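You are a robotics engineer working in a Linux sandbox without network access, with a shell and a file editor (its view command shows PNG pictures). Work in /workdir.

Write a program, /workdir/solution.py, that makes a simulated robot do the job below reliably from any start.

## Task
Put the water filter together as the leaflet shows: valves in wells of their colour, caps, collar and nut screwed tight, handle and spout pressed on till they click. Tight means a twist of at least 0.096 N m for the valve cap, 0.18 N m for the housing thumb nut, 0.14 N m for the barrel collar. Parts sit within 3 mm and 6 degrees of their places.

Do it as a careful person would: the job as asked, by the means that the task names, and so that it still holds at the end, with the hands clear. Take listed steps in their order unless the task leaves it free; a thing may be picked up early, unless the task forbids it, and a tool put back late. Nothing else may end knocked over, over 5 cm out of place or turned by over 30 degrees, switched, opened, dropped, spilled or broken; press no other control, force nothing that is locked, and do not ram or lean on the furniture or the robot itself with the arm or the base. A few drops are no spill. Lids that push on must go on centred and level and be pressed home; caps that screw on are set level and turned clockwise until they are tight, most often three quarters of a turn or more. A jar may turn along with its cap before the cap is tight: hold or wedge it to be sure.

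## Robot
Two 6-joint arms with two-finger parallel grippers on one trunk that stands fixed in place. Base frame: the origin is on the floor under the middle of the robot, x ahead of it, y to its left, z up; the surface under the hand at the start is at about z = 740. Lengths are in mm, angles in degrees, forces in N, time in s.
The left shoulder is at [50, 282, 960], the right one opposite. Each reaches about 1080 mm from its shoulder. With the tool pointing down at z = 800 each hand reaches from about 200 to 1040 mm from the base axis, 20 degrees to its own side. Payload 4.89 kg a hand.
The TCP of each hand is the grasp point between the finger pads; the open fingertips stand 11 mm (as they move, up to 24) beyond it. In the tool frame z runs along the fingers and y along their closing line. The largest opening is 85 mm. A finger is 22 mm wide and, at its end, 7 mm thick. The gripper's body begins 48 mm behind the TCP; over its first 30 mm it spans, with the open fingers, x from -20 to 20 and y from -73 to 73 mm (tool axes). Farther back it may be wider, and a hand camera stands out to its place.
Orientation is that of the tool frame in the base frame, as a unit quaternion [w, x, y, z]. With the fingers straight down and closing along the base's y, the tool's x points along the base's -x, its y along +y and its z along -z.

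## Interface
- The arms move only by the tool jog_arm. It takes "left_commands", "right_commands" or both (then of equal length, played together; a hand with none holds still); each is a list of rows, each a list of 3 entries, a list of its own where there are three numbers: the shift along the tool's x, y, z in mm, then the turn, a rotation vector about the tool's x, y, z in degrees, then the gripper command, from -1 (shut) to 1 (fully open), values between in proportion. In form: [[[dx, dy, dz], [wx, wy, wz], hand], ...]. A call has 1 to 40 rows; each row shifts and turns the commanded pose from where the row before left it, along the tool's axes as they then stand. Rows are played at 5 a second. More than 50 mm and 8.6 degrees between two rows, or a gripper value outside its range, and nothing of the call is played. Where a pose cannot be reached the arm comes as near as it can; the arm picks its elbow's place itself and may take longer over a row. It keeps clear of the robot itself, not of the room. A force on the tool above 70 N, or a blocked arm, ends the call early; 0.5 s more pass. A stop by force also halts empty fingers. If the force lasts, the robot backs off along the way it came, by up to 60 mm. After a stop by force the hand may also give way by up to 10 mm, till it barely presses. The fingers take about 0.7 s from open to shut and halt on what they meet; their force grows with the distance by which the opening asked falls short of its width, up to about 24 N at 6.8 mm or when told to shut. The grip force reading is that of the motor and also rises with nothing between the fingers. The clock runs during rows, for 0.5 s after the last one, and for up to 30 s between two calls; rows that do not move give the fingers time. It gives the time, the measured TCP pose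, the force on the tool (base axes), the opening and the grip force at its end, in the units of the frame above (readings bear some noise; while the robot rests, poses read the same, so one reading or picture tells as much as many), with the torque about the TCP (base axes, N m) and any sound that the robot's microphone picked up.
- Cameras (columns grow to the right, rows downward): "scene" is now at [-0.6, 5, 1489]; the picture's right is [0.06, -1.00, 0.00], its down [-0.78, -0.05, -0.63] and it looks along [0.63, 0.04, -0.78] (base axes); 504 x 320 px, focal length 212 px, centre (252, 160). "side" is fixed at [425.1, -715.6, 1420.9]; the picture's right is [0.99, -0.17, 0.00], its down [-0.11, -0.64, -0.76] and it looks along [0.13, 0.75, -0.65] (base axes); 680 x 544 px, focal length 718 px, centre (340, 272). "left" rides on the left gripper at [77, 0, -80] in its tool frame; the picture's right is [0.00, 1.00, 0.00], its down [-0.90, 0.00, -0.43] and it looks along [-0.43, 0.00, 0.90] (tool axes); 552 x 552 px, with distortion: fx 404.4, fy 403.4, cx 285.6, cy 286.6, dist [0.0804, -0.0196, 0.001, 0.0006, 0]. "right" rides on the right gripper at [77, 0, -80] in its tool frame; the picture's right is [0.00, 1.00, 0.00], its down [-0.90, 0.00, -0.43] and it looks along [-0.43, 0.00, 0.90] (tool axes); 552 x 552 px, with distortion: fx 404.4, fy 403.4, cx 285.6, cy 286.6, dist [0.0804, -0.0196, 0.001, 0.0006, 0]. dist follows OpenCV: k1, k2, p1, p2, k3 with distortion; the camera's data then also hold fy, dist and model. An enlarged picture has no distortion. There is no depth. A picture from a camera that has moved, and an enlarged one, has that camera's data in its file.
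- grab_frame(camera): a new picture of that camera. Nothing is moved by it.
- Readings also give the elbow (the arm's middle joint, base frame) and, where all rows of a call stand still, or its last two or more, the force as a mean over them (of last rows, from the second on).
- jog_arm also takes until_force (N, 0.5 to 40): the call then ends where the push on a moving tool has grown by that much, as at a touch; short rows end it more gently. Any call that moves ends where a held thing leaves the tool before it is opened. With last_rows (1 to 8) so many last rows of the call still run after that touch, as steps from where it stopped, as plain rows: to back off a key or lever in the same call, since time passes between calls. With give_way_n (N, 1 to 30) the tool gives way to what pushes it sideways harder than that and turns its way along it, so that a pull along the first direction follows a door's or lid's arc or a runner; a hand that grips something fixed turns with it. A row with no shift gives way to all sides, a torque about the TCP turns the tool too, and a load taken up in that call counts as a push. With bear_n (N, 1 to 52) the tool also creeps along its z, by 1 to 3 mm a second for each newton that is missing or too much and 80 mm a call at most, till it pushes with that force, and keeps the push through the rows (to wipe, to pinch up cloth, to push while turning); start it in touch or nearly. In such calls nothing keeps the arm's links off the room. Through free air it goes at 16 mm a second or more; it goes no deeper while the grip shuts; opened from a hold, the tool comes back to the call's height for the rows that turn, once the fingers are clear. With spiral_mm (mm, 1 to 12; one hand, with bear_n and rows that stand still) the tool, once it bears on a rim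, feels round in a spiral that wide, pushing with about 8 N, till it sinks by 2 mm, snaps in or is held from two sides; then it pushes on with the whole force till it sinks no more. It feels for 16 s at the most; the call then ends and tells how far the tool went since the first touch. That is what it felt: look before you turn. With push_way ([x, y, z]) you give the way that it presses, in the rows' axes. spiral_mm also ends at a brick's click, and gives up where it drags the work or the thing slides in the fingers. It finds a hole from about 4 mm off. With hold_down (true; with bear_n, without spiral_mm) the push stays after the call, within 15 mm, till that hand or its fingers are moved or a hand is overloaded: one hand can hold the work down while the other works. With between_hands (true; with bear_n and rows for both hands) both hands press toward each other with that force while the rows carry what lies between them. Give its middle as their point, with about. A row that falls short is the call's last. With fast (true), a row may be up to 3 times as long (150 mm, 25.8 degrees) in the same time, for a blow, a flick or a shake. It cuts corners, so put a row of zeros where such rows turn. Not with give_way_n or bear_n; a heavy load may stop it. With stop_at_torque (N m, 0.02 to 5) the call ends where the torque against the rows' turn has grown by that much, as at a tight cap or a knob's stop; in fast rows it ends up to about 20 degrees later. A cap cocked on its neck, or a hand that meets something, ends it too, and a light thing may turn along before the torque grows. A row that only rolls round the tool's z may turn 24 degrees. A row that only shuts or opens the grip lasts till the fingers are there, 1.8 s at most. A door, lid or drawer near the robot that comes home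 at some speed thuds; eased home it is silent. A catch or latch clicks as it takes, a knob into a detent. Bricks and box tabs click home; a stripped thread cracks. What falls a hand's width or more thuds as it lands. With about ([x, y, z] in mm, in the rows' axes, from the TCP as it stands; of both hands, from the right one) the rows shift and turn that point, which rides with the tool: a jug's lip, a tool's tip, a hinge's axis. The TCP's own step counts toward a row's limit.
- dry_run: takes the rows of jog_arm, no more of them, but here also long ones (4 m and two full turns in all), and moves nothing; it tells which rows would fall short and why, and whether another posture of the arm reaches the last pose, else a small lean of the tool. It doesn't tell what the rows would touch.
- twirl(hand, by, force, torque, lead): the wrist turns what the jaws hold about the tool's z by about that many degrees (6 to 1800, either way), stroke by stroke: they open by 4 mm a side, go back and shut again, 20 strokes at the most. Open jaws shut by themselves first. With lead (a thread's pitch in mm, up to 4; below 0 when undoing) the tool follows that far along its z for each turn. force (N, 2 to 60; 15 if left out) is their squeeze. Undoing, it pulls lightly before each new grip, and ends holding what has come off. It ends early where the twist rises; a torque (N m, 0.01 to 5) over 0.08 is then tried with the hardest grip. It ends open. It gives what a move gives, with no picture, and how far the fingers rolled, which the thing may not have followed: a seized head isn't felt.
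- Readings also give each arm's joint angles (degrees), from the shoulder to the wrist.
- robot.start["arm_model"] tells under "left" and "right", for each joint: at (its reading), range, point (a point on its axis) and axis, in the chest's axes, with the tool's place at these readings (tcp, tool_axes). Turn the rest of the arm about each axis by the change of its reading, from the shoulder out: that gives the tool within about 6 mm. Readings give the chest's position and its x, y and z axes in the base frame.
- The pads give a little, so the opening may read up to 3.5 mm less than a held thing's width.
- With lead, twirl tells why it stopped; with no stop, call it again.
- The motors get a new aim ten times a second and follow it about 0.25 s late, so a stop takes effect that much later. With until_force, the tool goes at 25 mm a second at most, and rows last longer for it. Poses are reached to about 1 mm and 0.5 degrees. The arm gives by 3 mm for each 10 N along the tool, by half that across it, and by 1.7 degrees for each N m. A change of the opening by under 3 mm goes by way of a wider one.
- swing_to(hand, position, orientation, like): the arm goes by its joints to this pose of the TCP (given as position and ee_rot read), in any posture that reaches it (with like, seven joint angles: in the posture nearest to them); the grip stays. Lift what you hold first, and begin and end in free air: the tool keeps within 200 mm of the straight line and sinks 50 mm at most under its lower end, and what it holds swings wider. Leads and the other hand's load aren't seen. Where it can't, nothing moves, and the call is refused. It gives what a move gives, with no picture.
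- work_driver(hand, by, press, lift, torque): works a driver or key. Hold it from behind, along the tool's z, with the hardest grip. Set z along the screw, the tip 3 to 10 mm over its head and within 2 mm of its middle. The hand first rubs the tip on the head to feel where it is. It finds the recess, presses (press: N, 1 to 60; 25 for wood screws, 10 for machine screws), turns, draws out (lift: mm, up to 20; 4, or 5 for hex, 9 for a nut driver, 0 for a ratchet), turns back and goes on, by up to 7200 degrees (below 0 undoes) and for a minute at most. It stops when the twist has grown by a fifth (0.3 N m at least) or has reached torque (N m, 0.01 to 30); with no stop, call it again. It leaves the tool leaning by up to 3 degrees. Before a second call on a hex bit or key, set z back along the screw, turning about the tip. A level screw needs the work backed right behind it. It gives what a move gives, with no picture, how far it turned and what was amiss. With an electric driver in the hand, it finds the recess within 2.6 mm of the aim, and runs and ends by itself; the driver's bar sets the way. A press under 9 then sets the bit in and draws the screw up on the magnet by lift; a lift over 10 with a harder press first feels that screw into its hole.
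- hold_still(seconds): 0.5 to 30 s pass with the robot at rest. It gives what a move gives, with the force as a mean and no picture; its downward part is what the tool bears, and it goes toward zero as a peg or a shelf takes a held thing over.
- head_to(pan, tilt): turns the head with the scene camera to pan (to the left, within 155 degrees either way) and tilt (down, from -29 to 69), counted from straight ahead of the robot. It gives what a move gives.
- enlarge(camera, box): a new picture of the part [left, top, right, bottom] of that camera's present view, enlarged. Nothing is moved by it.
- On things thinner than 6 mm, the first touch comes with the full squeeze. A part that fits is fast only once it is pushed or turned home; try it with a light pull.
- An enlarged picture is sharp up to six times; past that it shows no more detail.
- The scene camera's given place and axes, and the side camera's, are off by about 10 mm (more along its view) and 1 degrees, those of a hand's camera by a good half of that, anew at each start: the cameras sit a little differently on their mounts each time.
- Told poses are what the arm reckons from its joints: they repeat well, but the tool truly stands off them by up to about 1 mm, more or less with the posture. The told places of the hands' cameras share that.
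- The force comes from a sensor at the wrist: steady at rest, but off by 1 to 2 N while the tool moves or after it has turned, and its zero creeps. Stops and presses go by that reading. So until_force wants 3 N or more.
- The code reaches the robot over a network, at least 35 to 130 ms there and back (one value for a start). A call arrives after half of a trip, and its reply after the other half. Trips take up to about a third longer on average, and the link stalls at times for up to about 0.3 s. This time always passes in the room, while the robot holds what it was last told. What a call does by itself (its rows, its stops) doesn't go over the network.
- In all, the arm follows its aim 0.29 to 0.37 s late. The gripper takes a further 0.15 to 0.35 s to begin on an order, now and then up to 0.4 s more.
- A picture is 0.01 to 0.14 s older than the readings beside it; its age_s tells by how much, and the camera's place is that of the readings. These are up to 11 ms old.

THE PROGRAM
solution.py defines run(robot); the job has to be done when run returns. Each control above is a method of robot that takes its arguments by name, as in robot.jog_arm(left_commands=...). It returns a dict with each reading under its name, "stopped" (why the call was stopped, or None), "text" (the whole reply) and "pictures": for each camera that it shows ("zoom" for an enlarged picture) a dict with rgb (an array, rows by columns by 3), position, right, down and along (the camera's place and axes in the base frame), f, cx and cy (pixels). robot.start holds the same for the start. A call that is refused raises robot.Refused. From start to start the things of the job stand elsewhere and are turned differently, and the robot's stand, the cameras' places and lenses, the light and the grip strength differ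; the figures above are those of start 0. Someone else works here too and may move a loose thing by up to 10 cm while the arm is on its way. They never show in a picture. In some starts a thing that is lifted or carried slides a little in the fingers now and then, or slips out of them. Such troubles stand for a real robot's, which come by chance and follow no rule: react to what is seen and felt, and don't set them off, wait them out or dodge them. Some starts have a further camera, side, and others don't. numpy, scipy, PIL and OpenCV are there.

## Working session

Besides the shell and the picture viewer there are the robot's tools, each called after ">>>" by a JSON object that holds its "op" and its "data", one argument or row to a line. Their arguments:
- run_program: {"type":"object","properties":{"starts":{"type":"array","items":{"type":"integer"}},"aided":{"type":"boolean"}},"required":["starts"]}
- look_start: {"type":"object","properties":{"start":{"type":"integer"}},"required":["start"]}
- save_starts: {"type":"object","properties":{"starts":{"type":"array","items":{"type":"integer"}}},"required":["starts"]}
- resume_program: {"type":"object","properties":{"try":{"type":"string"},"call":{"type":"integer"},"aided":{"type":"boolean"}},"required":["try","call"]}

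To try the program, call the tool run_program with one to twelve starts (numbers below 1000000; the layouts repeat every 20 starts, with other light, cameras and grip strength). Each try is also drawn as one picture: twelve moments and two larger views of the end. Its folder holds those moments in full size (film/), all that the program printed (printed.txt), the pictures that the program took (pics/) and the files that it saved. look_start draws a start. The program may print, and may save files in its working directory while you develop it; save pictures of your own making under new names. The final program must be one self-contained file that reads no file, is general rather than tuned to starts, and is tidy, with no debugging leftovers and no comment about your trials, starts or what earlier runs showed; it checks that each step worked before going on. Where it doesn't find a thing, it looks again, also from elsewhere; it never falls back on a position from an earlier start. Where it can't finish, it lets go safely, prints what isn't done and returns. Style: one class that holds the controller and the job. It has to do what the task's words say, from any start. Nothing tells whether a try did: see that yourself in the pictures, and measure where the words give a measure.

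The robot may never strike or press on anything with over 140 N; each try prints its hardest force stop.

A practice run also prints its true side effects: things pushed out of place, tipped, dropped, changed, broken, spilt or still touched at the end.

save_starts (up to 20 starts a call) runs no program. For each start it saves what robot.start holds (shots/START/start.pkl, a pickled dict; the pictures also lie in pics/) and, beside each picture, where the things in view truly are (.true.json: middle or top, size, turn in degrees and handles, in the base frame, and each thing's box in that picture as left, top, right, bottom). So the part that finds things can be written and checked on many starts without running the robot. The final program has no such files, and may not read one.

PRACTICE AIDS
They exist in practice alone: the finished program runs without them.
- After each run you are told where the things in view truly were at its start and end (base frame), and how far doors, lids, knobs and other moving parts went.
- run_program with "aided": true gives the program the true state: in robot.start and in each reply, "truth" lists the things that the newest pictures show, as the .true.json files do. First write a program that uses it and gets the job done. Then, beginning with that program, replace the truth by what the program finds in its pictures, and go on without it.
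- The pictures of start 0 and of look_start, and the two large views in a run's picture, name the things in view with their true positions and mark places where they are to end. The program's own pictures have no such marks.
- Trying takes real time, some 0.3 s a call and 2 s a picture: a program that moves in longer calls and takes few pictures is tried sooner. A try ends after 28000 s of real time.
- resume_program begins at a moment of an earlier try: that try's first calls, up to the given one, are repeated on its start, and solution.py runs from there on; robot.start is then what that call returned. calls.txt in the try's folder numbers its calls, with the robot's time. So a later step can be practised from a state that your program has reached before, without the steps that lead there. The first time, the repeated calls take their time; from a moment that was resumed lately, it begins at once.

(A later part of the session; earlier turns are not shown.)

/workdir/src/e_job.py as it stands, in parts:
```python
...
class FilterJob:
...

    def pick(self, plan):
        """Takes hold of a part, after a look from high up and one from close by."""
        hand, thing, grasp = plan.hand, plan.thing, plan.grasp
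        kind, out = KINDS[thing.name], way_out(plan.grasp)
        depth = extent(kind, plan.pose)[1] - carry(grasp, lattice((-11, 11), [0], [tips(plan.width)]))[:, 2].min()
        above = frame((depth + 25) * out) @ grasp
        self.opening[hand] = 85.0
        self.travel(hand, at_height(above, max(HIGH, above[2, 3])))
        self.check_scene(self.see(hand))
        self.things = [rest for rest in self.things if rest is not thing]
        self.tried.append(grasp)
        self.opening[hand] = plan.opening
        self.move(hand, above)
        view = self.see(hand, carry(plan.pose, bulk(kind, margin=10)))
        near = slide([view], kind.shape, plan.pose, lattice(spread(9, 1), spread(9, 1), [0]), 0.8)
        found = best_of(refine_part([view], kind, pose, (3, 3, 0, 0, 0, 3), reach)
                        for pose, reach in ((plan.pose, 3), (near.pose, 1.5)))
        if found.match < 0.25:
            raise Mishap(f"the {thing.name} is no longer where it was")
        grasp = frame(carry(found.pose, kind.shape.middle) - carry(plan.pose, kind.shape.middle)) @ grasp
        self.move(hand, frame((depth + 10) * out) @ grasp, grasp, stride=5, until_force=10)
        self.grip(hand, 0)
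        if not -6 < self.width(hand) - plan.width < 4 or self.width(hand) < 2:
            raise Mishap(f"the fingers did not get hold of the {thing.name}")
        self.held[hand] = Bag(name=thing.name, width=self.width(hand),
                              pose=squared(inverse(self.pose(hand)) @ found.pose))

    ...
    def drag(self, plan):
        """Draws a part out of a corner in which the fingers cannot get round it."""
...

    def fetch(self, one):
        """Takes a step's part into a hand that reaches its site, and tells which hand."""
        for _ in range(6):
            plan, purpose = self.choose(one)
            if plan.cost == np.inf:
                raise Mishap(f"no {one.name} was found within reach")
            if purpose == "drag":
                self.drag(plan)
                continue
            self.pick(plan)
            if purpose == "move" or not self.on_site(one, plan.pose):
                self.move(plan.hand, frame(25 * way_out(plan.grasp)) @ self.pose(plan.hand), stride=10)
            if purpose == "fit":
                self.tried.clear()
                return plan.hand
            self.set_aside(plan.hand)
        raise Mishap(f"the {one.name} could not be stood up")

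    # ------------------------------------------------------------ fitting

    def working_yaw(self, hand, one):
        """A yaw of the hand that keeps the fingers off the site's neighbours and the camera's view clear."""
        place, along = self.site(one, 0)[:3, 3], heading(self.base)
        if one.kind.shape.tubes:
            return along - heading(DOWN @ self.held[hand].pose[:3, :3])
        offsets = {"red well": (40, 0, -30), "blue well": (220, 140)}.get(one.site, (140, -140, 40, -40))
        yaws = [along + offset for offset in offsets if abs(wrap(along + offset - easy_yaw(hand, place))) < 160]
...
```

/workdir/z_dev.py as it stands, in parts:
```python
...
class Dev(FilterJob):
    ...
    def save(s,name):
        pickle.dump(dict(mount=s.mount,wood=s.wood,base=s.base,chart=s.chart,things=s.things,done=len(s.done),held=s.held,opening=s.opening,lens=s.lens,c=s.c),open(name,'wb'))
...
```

```bash
cd /workdir && diff -u /tmp/src_038 src | grep -v "^ " | cut -c1-170
```

```text
diff -u /tmp/src_038/b_parts.py src/b_parts.py
--- /tmp/src_038/b_parts.py	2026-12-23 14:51:23.736006864 +0000
+++ src/b_parts.py	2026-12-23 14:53:49.854792274 +0000
@@ -31,6 +31,7 @@
+BASE_COLOURS = "red", "blue", "black", "pale"
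@@ -60,8 +61,8 @@
-    "housing thumb nut": kind("yellow", turned((14.5, 4.3), (14.5, 13.9), (14.03, 14.9), (4.3, 14.9)),
-                              15, 15, 30, 5.5),
+    "housing thumb nut": kind("yellow", turned((5.2, 0), (9.1, 0), (9.1, 4.3), (14.5, 4.3), (14.5, 13.9), (14.03, 14.9),
+                                               (4.3, 14.9)), 15, 15, 30, 5.5),
diff -u /tmp/src_038/c_hand.py src/c_hand.py
--- /tmp/src_038/c_hand.py	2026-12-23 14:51:23.735966068 +0000
+++ src/c_hand.py	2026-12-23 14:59:50.408192166 +0000
@@ -133,6 +133,11 @@
+def lean_of(pose):
+    """The level direction toward which a hand leans."""
+    return unit(pose[:3, 2] * (-1, -1, 0))
+
+
diff -u /tmp/src_038/d_find.py src/d_find.py
--- /tmp/src_038/d_find.py	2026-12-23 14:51:23.735951109 +0000
+++ src/d_find.py	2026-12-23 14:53:49.854012553 +0000
@@ -203,6 +203,7 @@
+    fits = [each for each in fits if extent(kind, each.pose)[0] > TABLE - 3] or fits
diff -u /tmp/src_038/e_job.py src/e_job.py
--- /tmp/src_038/e_job.py	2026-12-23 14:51:23.735983320 +0000
+++ src/e_job.py	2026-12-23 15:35:01.264668098 +0000
@@ -4,6 +4,7 @@
+DRAG = 45.0
@@ -258,22 +259,32 @@
-    def unexplained(self, view):
-        """A view with the leaflet and the known things masked out."""
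+    def atop(self, view, kind):
+        """Mask of where a part's colour shows on the filter although the filter has none of it there."""
+        mask = view.colours[kind.colour] & silhouette(view, assembly(self.done), self.base)
+        for one in self.done:
+            if one.kind.colour == kind.colour:
+                mask &= 1 - silhouette(view, one.kind.shape, self.site(one, one.seat))
+        return cv2.morphologyEx(mask, cv2.MORPH_OPEN, np.ones((7, 7))) * (kind.colour not in BASE_COLOURS)
+
+    def unexplained(self, view, kind):
+        """A view for seeking a kind of part, with the leaflet and the known things masked out."""
-        left = {name: mask & cv2.erode(whole, np.ones((5, 5))) for name, mask in view.colours.items()}
-        return Bag(**{**vars(view), "free": view.free & solid, "colours": left})
+        atop = self.atop(view, kind)
+        free = view.free & (solid | cv2.dilate(atop, np.ones((15, 15))))
+        left = view.colours[kind.colour] & cv2.erode(whole, np.ones((5, 5))) | atop
+        return Bag(**{**vars(view), "free": free, "colours": {kind.colour: left}})
-        """Lists a part if its fit is good enough."""
-        if found.match > 0.4:
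+        """Lists a part if its fit is good enough and does not lie inside the table."""
+        if found.match > 0.4 and extent(KINDS[name], found.pose)[0] > TABLE - 6:
-        views = [self.unexplained(view) for view in views]
+        views = [self.unexplained(view, kind) for view in views]
@@ -304,7 +315,7 @@
-        for found in find_strayed([self.unexplained(view) for view in views], kind, self.chart, self.base):
+        for found in find_strayed([self.unexplained(view, kind) for view in views], kind, self.chart, self.base):
@@ -405,6 +416,18 @@
+    def dragging_plans(self, one, thing):
+        """Plans to set the shut fingertips on a part and to draw it to the side to which the hand leans."""
+        kind, margins = one.kind, self.margins(without=thing)
+        top = (*carry(thing.pose, kind.shape.middle)[:2], extent(kind, thing.pose)[1])
+        for yaw, pitch in lattice(range(0, 360, 15), (-35, -20, 20, 35)):
+            touch = tool(top, yaw, pitch) @ frame((np.sign(pitch) * (11 - 0.3 * kind.radius), 0, -tips(0)))
+            way = np.outer(np.linspace(0, DRAG, 5), lean_of(touch))
+            spots = carry(thing.pose, skin(kind.shape)) + way[1:, None]
+            blocked = (lookup(margins[0], cells(spots), False) > spots[..., 2] + 2).mean()
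+            cost = self.crowding(touch, 0, margins, way).max() + 300 * blocked
+            yield from self.plan(one, thing, thing.pose, touch, 0, 0, cost, margins)
+
@@ -469,21 +492,51 @@
+    def drag(self, plan):
+        """Draws a part out of a corner in which the fingers cannot get round it."""
+        hand, thing, way = plan.hand, plan.thing, frame(DRAG * lean_of(plan.grasp))
+        self.opening[hand] = 0.0
+        self.travel(hand, raised(plan.grasp, 40))
+        self.things = [rest for rest in self.things if rest is not thing]
+        self.tried.append(plan.grasp)
+        down = (-2 * plan.grasp[2, :3], (0, 0, 0))
+        self.jog(hand, [down] * 25, until_force=4)
+        self.jog(hand, [down])
+        self.move(hand, way @ self.pose(hand), stride=3, until_force=12)
+        self.let_go(hand)
+        self.note(thing.name, self.examine(thing.name, way @ thing.pose))
+
+    def choose(self, one):
+        """The best plan for a step's part, a stray one first, and its purpose: to fit, to move or to drag it."""
+        things = [thing for thing in self.things if thing.name == one.name]
+        strays = [thing for thing in things if tilt_of(thing.pose) > 12 or thing.pose[2, 3] > TABLE + DECK - 4]
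+
+        def best(plans):
+            return cheapest(plan for thing in strays or things for plan in plans(one, thing))
+
+        ready = best(self.ready_plans)
+        if ready.cost < DETOUR or any(self.on_site(one, thing.pose) for thing in things):
+            return ready, "fit"
+        moving = best(self.moving_plans)
+        if moving.cost > DETOUR * (1 if self.tried else 2):
+            dragging = best(self.dragging_plans)
+            if dragging.cost < min(ready.cost, moving.cost):
+                return dragging, "drag"
+        return (moving, "move") if moving.cost + DETOUR < ready.cost else (ready, "fit")
+
-        """Takes a step's part, a stray one first, into a hand that reaches its site, and tells which hand."""
-        for _ in range(5):
-            things = [thing for thing in self.things if thing.name == one.name]
-            strays = [thing for thing in things if tilt_of(thing.pose) > 12 or thing.pose[2, 3] > TABLE + DECK - 4]
-            plan = ready = cheapest(plan for thing in strays or things for plan in self.ready_plans(one, thing))
-            if ready.cost > DETOUR and not any(self.on_site(one, thing.pose) for thing in things):
-                moving = cheapest(plan for thing in strays or things for plan in self.moving_plans(one, thing))
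-                plan = moving if moving.cost + DETOUR < ready.cost else ready
+        """Takes a step's part into a hand that reaches its site, and tells which hand."""
+        for _ in range(6):
+            plan, purpose = self.choose(one)
+            if purpose == "drag":
+                self.drag(plan)
+                continue
-            if plan is not ready or not self.on_site(one, plan.pose):
+            if purpose == "move" or not self.on_site(one, plan.pose):
-            if plan is ready:
+            if purpose == "fit":
```

```bash
cd /workdir && cat src/c_hand.py; grep -E "MISHAP|plan |examined|TRUTH sweep|drag|DROP" runs/038_start314/log.txt | tail -25 | cut -c1-170
```

```text
# ---------------------------------------------------------------- the hands

ARMS = {"left": (60.0, 420.0), "right": (60.0, -420.0)}
SHOULDER = 960.0
WRIST = 242.0
DOWN = np.diag([-1.0, 1.0, -1.0])


def tool(position, yaw, pitch=0.0):
    """A pose with the fingers down; at no yaw the hand's camera is on the robot's side."""
    return frame(position, spin((0, 0, yaw)) @ spin((0, pitch, 0)) @ DOWN)


def tips(width):
    """How far the fingertips stand beyond the TCP at an opening."""
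    return np.sqrt(57.15 ** 2 - (width / 2 - 5.5) ** 2) - 32.95


def finger(width):
    """Level slices (x from, x to, y from, y to, z) of the finger on the tool's +y side."""
    pad, tip = width / 2, tips(width)
    return [(-11, 11, pad, pad + 8, tip), (-11, 11, pad, pad + 14, tip - 18), (-14, 14, pad, pad + 23, tip - 33),
            (-19, 19, max(pad - 8, 0), pad + 32, tip - 44), (-20, 20, 0, max(pad + 33, 56), tip - 62)]


@cache
def hand_points(width):
    """Points on the undersides of the gripper and of its camera, in the tool frame."""
    slices = finger(width) + [(-20, 20, 0, 73, -55), (-38, 38, 0, 45, -78), (60, 105, 0, 25, -73),
                              (-55, 60, 0, 30, -85), (-55, 55, 0, 45, -130), (-60, 60, 0, 60, -180)]
    half = np.vstack([lattice(np.linspace(x0, x1, int((x1 - x0) / 6) + 2),
                              np.linspace(y0, y1, int((y1 - y0) / 6) + 2), [z]) for x0, x1, y0, y1, z in slices])
    return np.vstack([half, half * (1, -1, 1)])


def finger_hulls(width):
    """Convex bodies that make up both fingers, in the tool frame."""
    corners = [lattice((x0 - 1.5, x1 + 1.5), (y0 - 0.5, y1 + 1.5), [z + 1.5]) for x0, x1, y0, y1, z in finger(width)]
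    return [np.vstack(pair) * (1, side, 1) for side in (1, -1) for pair in zip(corners, corners[1:])]


def easy_yaw(hand, place):
    """The yaw at which the wrist's last joint is in the middle of its range."""
    x, y = ARMS[hand]
    lean = np.arcsin(min(1.0, 134 / gap(place, ARMS[hand])))
    return np.degrees(np.arctan2(place[1] - y, place[0] - x) + np.sign(y) * lean)


def bearing_of(hand, pose):
    """A tool pose as position, lean and yaw, the yaw counted within the range of the wrist."""
    along = pose[:3, 2]
    lean = unit(np.cross((0, 0, -1), along)) * np.degrees(np.arccos(np.clip(-along[2], -1, 1)))
    easy = easy_yaw(hand, pose[:3, 3] - WRIST * along)
    return np.r_[pose[:3, 3], lean, easy + wrap(heading(spin(-lean) @ pose[:3, :3] @ DOWN) - easy)]


def wrist_joints(hand, pose):
    """Places of the wrist's three joints, from the hand inward."""
    last = pose[:3, 3] - WRIST * pose[:3, 2]
    across = spin((0, 0, easy_yaw(hand, last)))[:, 1]
    middle = last - 100 * unit(np.cross(pose[:3, 2], across))
    return np.array([last, middle, middle + 130 * np.sign(ARMS[hand][1]) * across])


def wrist_turn(hand, pose):
    """How far the wrist's last joint is from the middle of its range, counted anticlockwise from above."""
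    last, middle, _ = wrist_joints(hand, pose)
    x, y, _ = (middle - last) @ pose[:3, :3]
    return np.degrees(np.arctan2(y, x))


def wrist_points(hand, pose):
    return np.vstack(wrist_joints(hand, pose)[:, None] + lattice(spread(50, 25), spread(50, 25), [-65]))


def arm_points(hand, pose, width):
    """Points on the undersides of the hand and of the wrist at a pose."""
    return np.vstack([carry(pose, hand_points(round(width))), wrist_points(hand, pose)])


def reaches(hand, pose):
    """Whether an arm can take a pose: neither folded nor stretched too far, clear of the trunk and the other arm."""
    joints, side = wrist_joints(hand, pose), np.sign(ARMS[hand][1])
    return (156 < np.linalg.norm(joints[2] - (*ARMS[hand], SHOULDER)) < 808 and abs(wrist_turn(hand, pose)) < 169
            and min(*side * joints[:, 1], side * pose[1, 3]) > -280 and gap(pose[:3, 3], ARMS[other(hand)]) > 330
            and min(*joints[:, 0], carry(pose, hand_points(85))[:, 0].min()) > 138 and max(side * joints[:, 1]) < 780)


def within_reach(hand, pose):
    """A pose, shifted level by as little as is needed for an arm to take it with some room to spare."""
    spare, shifts = [frame(shift) for shift in circle(20, 4)], lattice(spread(160, 20), spread(160, 20), [0])
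    poses = (frame(shift) @ pose for shift in sorted(shifts, key=np.linalg.norm))
    return next((each for each in poses if all(reaches(hand, shift @ each) for shift in spare)), pose)


def between(hand, poses, stride, turn=18.0):
    """Poses along a chain of poses, at most a stride (mm) and a turn (degrees) apart, eased at both ends."""
    marks = np.array([bearing_of(hand, pose) for pose in poses])
    change = np.diff(marks, axis=0)
    lengths = np.maximum(np.linalg.norm(change[:, :3], axis=1) / stride, np.linalg.norm(change[:, 3:], axis=1) / turn)
    along = np.r_[0, np.cumsum(lengths + 1e-6)]
    shares = np.cumsum([0, 0.5] + [1] * int(along[-1]) + [0.5])
    stops = np.array([np.interp(shares / shares[-1] * along[-1], along, column) for column in marks.T]).T
    return [frame(stop[:3], spin(stop[3:6]) @ spin((0, 0, stop[6])) @ DOWN) for stop in stops]


def rolling(angle, pitch=0.0):
    """Rows that roll the tool about its z, while it follows a thread's pitch."""
    count = int(abs(angle) / 23.9) + 1
    return [((0, 0, pitch * angle / count / 360), (0, 0, angle / count))] * count


def advancing(by):
    """A row that shifts the tool along its z."""
    return (0, 0, by), (0, 0, 0)


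def other(hand):
    return "left" if hand == "right" else "right"


def top_grasps(kind, pose):
    """The grasps from above in which a standing part is fitted."""
    on_stand = abs(pose[2, 3] - TABLE - kind.foot) < 2
    for pitch in (0, 5, -5):
        height = (kind.hold if on_stand else max(kind.hold, 1.2)) + 0.2 * abs(pitch)
        for yaw in heading(pose) + 180 + np.array([0, 12, -12]) if kind.shape.tubes else range(0, 360, 10):
            yield tool(carry(pose, (0, 0, height)), yaw, pitch) @ frame((0, 0, -tips(kind.width)))


def way_out(grasp):
    """The direction along the pads that is nearest to straight up."""
    return unit((0, 0, 1) - grasp[2, 1] * grasp[:3, 1])


def lean_of(pose):
    """The level direction toward which a hand leans."""
    return unit(pose[:3, 2] * (-1, -1, 0))


def squared(held):
    """A part's pose in the hand once the pads have turned it to lie flat on them."""
    axis = held[:3, 2]
    goal = unit(axis * ((0, 1, 0) if abs(axis[1]) > 0.7 else (1, 0, 1)))
    return frame((0, 0, 12), spin(np.degrees(np.cross(axis, goal)))) @ frame((0, 0, -12)) @ held


def resting_pitch(kind, held):
    """The pitch of the hand at which a held part is as near to upright as it can be set down."""
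    x, y, z = held[:3, 2]
    pitches = wrap(np.array([0, kind.lies[0][0], -kind.lies[0][0], 180]) - np.degrees(np.arctan2(-x, -z)))
    return next((pitch for pitch in pitches if -44 < pitch < 55 and abs(y) < 0.7), 0.0)


def spans(kind):
    """Ways to span a part, across or end to end: axes whose y is the closing line, width, and points to cover."""
    profile = kind.shape.lathes[0][1]
    stems = [[(radius, z) for z in path[path[:, 0] == 0, 2][[0, -1]]] for radius, path in kind.shape.tubes]
    for (r0, z0), (r1, z1) in [*zip(profile, profile[1:]), *stems]:
        for turn in range(0, 360, 15) if z1 - z0 > 4 and abs(r1 - r0) < 0.4 else []:
            yield spin((0, 0, turn)), r0 + r1, lattice([0], [0], np.arange(z0, z1))
    length = max(z for r, z in profile if r > 0.55 * kind.radius)
    rim = max(r for r, z in profile if z < profile[0][1] + 1) - 1
    for turn in (90, -90) if length < 72 and not stems else []:
        yield spin((turn, 0, 0)), length, circle(rim, int(5 * rim)) + (0, 0, length / 2)


def pinches(kind, pose, axes, width, patch):
    """Places of the TCP, and their costs, at which the pads of a hand with given axes cover a patch of a part."""
    held = frame(axes=axes.T @ pose[:3, :3])
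    patch, body = carry(held, patch), carry(held, skin(kind.shape))
    low, high = patch.min(0), patch.max(0)
    ends = lattice(np.linspace(low[0] - 7, high[0] + 7, 15), [low[1]], np.linspace(low[2] + 2, high[2] + 12, 50))
    x, _, z = np.moveaxis(patch - ends[:, None], 2, 0)
    inside = np.minimum(11 - np.abs(x), -z)
    costs = 6 * np.maximum(1 - (inside > 1).sum(1) / min(len(patch), 16), 0) + np.maximum(6 - inside.max(1), 0)
    x, y, z = np.moveaxis(body - ends[:, None], 2, 0)
    beside = np.abs(y) - width / 2
    in_fingers = (np.abs(x) < 13) & (beside > 1.2) & (beside < 19 - 0.6 * z) & (z < 1.5)
    in_palm = z < -38 - 1.2 * np.clip(np.abs(x) - 22, 0, 35)

    def over_floor(turn):
        corner = np.abs(turn[2, :2]) @ (11, width / 2 + 8)
        return carry(turn, ends)[:, 2] - corner - extent(kind, turn @ held)[0] - 1.5

    drop = np.maximum(-over_floor(tool((0, 0, 0), 0, resting_pitch(kind, held))), 0)
    costs += 0.5 * drop * kind.height / kind.radius
    costs[(in_fingers | in_palm).any(1) | (inside.max(1) < 2) | (over_floor(frame(axes=axes)) < 0)] = np.inf
    columns = costs.reshape(15, 50)
    chosen = np.unique(50 * np.arange(15) + [columns.argmin(1), np.isfinite(columns).argmax(1)])
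    chosen = chosen[np.isfinite(costs[chosen])]
    return pose[:3, 3] + (ends[chosen] - (0, 0, tips(width))) @ axes.T, costs[chosen]


def any_grasps(kind, pose):
    """All sorts of grasps of a part: the pose that it is taken to have, the hand's axes, width, places and costs."""
    for each in [pose] + [end_for_end(kind, pose)] * (kind.even and tilt_of(pose) > 45):
        level = spin((0, 0, aim_of(each))) @ spin((0, tilt_of(each), 0))
        for turn, width, patch in spans(kind):
            for angle in range(0, 360, 10):
                axes = level @ turn @ spin((0, angle, 0)) @ DOWN
                if tilt_of(axes) > 124 and abs(axes[2, 1]) < 0.6:
                    places, costs = pinches(kind, each, axes, width, patch)
                    if len(places):
                        yield each, axes, width, places, costs


MISHAP the housing thumb nut slipped out of the fingers
TRUTH sweep {(488.0, -68.0, 773.0, -17.0, 0)}
examined True [488.4 -67.6 765.9] tilt 0 aim 34 head -0 m 0.71
plan right housing thumb nut [488.4 -67.6 766. ] tilt 0 aim 34 head -0 cost 50.5 open 45 lean 30 w 29.0
MISHAP the right hand did not get to its place (stopped in row 9 (right hand): the force on the tool changed by as much as was asked; the commanded pose now lies on the r
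TRUTH sweep {(488.0, -68.0, 773.0, -17.0, 0)}
examined True [488.5 -68.1 765.6] tilt 0 aim -60 head -0 m 0.70
plan right housing thumb nut [488.5 -68.1 766. ] tilt 0 aim -60 head -0 cost 49.7 open 45 lean 30 w 29.0
MISHAP the right hand did not get to its place (stopped in row 8 (right hand): the force on the tool changed by as much as was asked; the commanded pose now lies on the r
TRUTH sweep {(489.0, -68.0, 773.0, -17.0, 0)}
examined True [488.6 -69.1 766. ] tilt 1 aim 103 head 0 m 0.68
plan right housing thumb nut [488.6 -69.  766. ] tilt 0 aim 103 head 0 cost 62.2 open 45 lean 20 w 29.0
MISHAP the right hand did not get to its place (stopped in row 10 (right hand): the force on the tool changed by as much as was asked; the commanded pose now lies on the 
TRUTH sweep {(489.0, -69.0, 773.0, -17.0, 0)}
examined True [488.8 -68.8 765.2] tilt 1 aim -125 head -0 m 0.69
plan right housing thumb nut [488.7 -68.9 766. ] tilt 0 aim -125 head -0 cost 51.0 open 37 lean 20 w 29.0
MISHAP the right hand did not get to its place (stopped in row 9 (right hand): the force on the tool changed by as much as was asked; the commanded pose now lies on the r
TRUTH sweep {(489.0, -69.0, 773.0, -17.0, 0)}
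examined True [488.6 -69.1 765.8] tilt 1 aim -155 head -0 m 0.71
plan right housing thumb nut [488.6 -69.1 766. ] tilt 0 aim -155 head -0 cost 52.6 open 45 lean 10 w 29.0
MISHAP the right hand did not get to its place (stopped in row 7 (right hand): the force on the tool changed by as much as was asked; the commanded pose now lies on the r
TRUTH sweep {(489.0, -69.0, 773.0, -17.0, 0)}
examined True [488.6 -69.1 765.7] tilt 0 aim -39 head -0 m 0.70
plan right housing thumb nut [488.6 -69.1 766. ] tilt 0 aim -39 head -0 cost 53.4 open 37 lean 30 w 29.0
MISHAP the right hand did not get to its place (stopped in row 9 (right hand): the force on the tool changed by as much as was asked; the commanded pose now lies on the r
```

```bash
cd /workdir && ls runs/040_start314 | head -30; grep -iE "base" runs/040_start314/log.txt | head -5 | cut -c1-200; ls runs/040_start314/pics | head -80 | tr '\n' ' '
```

```text
000_pick.pkl
001_pick.pkl
002_sweep.pkl
003_sweep.pkl
004_sweep.pkl
005_sweep.pkl
006_sweep.pkl
007_sweep.pkl
008_sweep.pkl
009_sweep.pkl
010_calibrate.pkl
011_calibrate.pkl
012_calibrate.pkl
013_calibrate.pkl
014_calibrate.pkl
015_calibrate.pkl
016_calibrate.pkl
017_calibrate.pkl
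018_calibrate.pkl
019_calibrate.pkl
020_surround.pkl
021_surround.pkl
022_surround.pkl
023_surround.pkl
024_surround.pkl
025_surround.pkl
026_surround.pkl
027_surround.pkl
028_surround.pkl
029_surround.pkl
mount right [-0.62 -0.39  0.16] [-0.08  0.17 -0.14] base [517.88 -81.82 740.  ] 114.68622014197435
mount left [-0.14  0.11  0.28] [-0.01  0.06 -0.33] base [518.2  -81.54 740.  ] 114.80845711739431
1183_left.json 1183_left.png 587_zoom.json 587_zoom.png 588_left.json 588_left.png 589_right.json 589_right.png 591_right.json 591_right.png 593_zoom.json 593_zoom.png 599_left.json 599_left.png 601_left.json 601_left.png 603_left.json 603_left.png 605_left.json 605_left.png 608_right.json 608_right.png 610_right.json 610_right.png 612_right.json 612_right.png 614_right.json 614_right.png 617_right.json 617_right.png 619_right.json 619_right.png 621_right.json 621_right.png 623_right.json 623_right.png 625_right.json 625_right.png 628_left.json 628_left.png 630_left.json 630_left.png 632_left.json 632_left.png 634_left.json 634_left.png 636_left.json 636_left.png 639_zoom.json 639_zoom.png 641_zoom.json 641_zoom.png 643_zoom.json 643_zoom.png 645_zoom.json 645_zoom.png 654_zoom.json 654_zoom.png 656_zoom.json 656_zoom.png 658_zoom.json 658_zoom.png 660_zoom.json 660_zoom.png 668_zoom.json 668_zoom.png 670_zoom.json 670_zoom.png 672_zoom.json 672_zoom.png 675_zoom.json 675_zoom.png 685_zoom.json 685_zoom.png 687_zoom.json 687_zoom.png 689_zoom.json 689_zoom.png 691_zoom.json 691_zoom.png 
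```

```bash
cd /workdir && python -c "
from PIL import Image
ims=[Image.open(f'runs/040_start314/pics/{n}_zoom.png').resize((400,400)) for n in (639,641,643,645)]
s=Image.new('RGB',(1600,400))
for i,m in enumerate(ims): s.paste(m,(400*i,0))
s.save('/tmp/nut4.png')"
```

```text
(no output)
```

View /tmp/nut4.png

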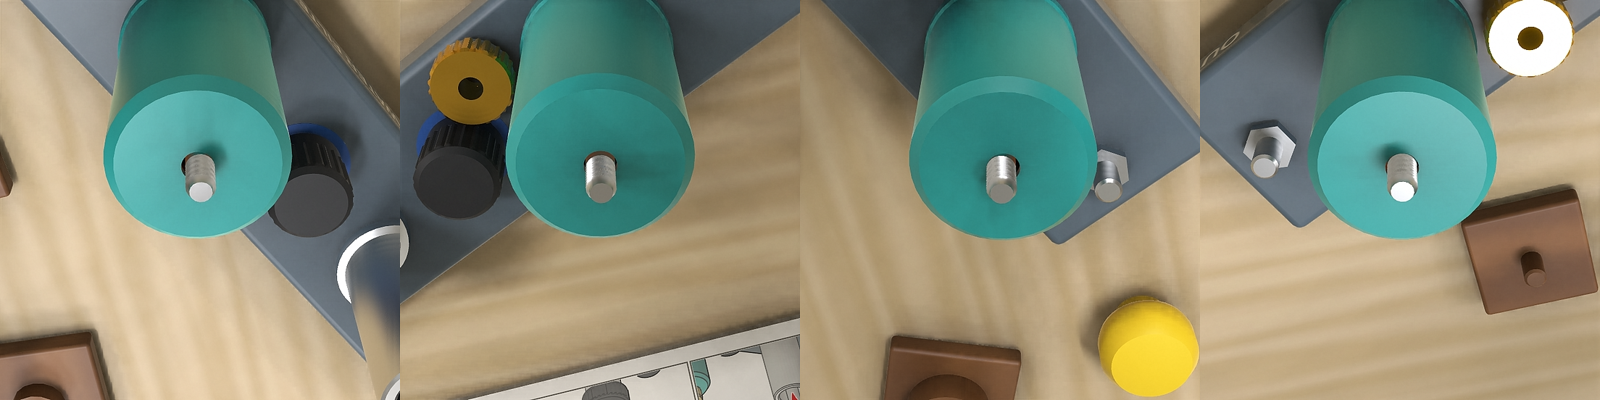

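```bash
cd /workdir && cp -r src /tmp/src_040 && python - <<'EOF'
import re
s=open('src/e_job.py').read()
old=open('/tmp/src_038/e_job.py').read()
def cut(s,a,b):
    i=s.index(a); j=s.index(b,i); return s[:i]+s[j:]
s=s.replace("DRAG = 45.0\n","")
s=cut(s,"    def dragging_plans","    def pick(")
fetch_old=old[old.index("    def fetch("):old.index("    # ------------------------------------------------------------ fitting")]
i=s.index("    def drag("); j=s.index("    # ------------------------------------------------------------ fitting")
s=s[:i]+fetch_old+s[j:]
open('src/e_job.py','w').write(s)
h=open('src/c_hand.py').read()
h=cut(h,"def lean_of","def squared")
open('src/c_hand.py','w').write(h)
EOF
diff -u /tmp/src_038 src | grep -v "^ " | cut -c1-150; ./build.sh; grep -n -i "drag\|lean_of" solution.py z_dev.py | head
```

```text
diff -u /tmp/src_038/b_parts.py src/b_parts.py
--- /tmp/src_038/b_parts.py	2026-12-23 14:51:23.736006864 +0000
+++ src/b_parts.py	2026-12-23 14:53:49.854792274 +0000
@@ -31,6 +31,7 @@
+BASE_COLOURS = "red", "blue", "black", "pale"
@@ -60,8 +61,8 @@
-    "housing thumb nut": kind("yellow", turned((14.5, 4.3), (14.5, 13.9), (14.03, 14.9), (4.3, 14.9)),
-                              15, 15, 30, 5.5),
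+    "housing thumb nut": kind("yellow", turned((5.2, 0), (9.1, 0), (9.1, 4.3), (14.5, 4.3), (14.5, 13.9), (14.03, 14.9),
+                                               (4.3, 14.9)), 15, 15, 30, 5.5),
diff -u /tmp/src_038/d_find.py src/d_find.py
--- /tmp/src_038/d_find.py	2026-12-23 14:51:23.735951109 +0000
+++ src/d_find.py	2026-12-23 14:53:49.854012553 +0000
@@ -203,6 +203,7 @@
+    fits = [each for each in fits if extent(kind, each.pose)[0] > TABLE - 3] or fits
diff -u /tmp/src_038/e_job.py src/e_job.py
--- /tmp/src_038/e_job.py	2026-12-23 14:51:23.735983320 +0000
+++ src/e_job.py	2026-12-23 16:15:42.351978845 +0000
@@ -258,22 +258,32 @@
-    def unexplained(self, view):
-        """A view with the leaflet and the known things masked out."""
+    def atop(self, view, kind):
+        """Mask of where a part's colour shows on the filter although the filter has none of it there."""
+        mask = view.colours[kind.colour] & silhouette(view, assembly(self.done), self.base)
+        for one in self.done:
+            if one.kind.colour == kind.colour:
+                mask &= 1 - silhouette(view, one.kind.shape, self.site(one, one.seat))
+        return cv2.morphologyEx(mask, cv2.MORPH_OPEN, np.ones((7, 7))) * (kind.colour not in BASE_COLOURS)
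+
+    def unexplained(self, view, kind):
+        """A view for seeking a kind of part, with the leaflet and the known things masked out."""
-        left = {name: mask & cv2.erode(whole, np.ones((5, 5))) for name, mask in view.colours.items()}
-        return Bag(**{**vars(view), "free": view.free & solid, "colours": left})
+        atop = self.atop(view, kind)
+        free = view.free & (solid | cv2.dilate(atop, np.ones((15, 15))))
+        left = view.colours[kind.colour] & cv2.erode(whole, np.ones((5, 5))) | atop
+        return Bag(**{**vars(view), "free": free, "colours": {kind.colour: left}})
-        """Lists a part if its fit is good enough."""
-        if found.match > 0.4:
+        """Lists a part if its fit is good enough and does not lie inside the table."""
+        if found.match > 0.4 and extent(KINDS[name], found.pose)[0] > TABLE - 6:
-        views = [self.unexplained(view) for view in views]
+        views = [self.unexplained(view, kind) for view in views]
@@ -304,7 +314,7 @@
-        for found in find_strayed([self.unexplained(view) for view in views], kind, self.chart, self.base):
+        for found in find_strayed([self.unexplained(view, kind) for view in views], kind, self.chart, self.base):
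reached first move
z_dev.py:49:    def drag(s,plan):
z_dev.py:50:        log('plan DRAG',plan.hand,plan.thing.name,ptxt(plan.thing.pose),'cost %.1f'%plan.cost,'lean %.0f'%(180-tilt_of(plan.grasp)),lean_of(plan.grasp));return super().drag(plan)
```

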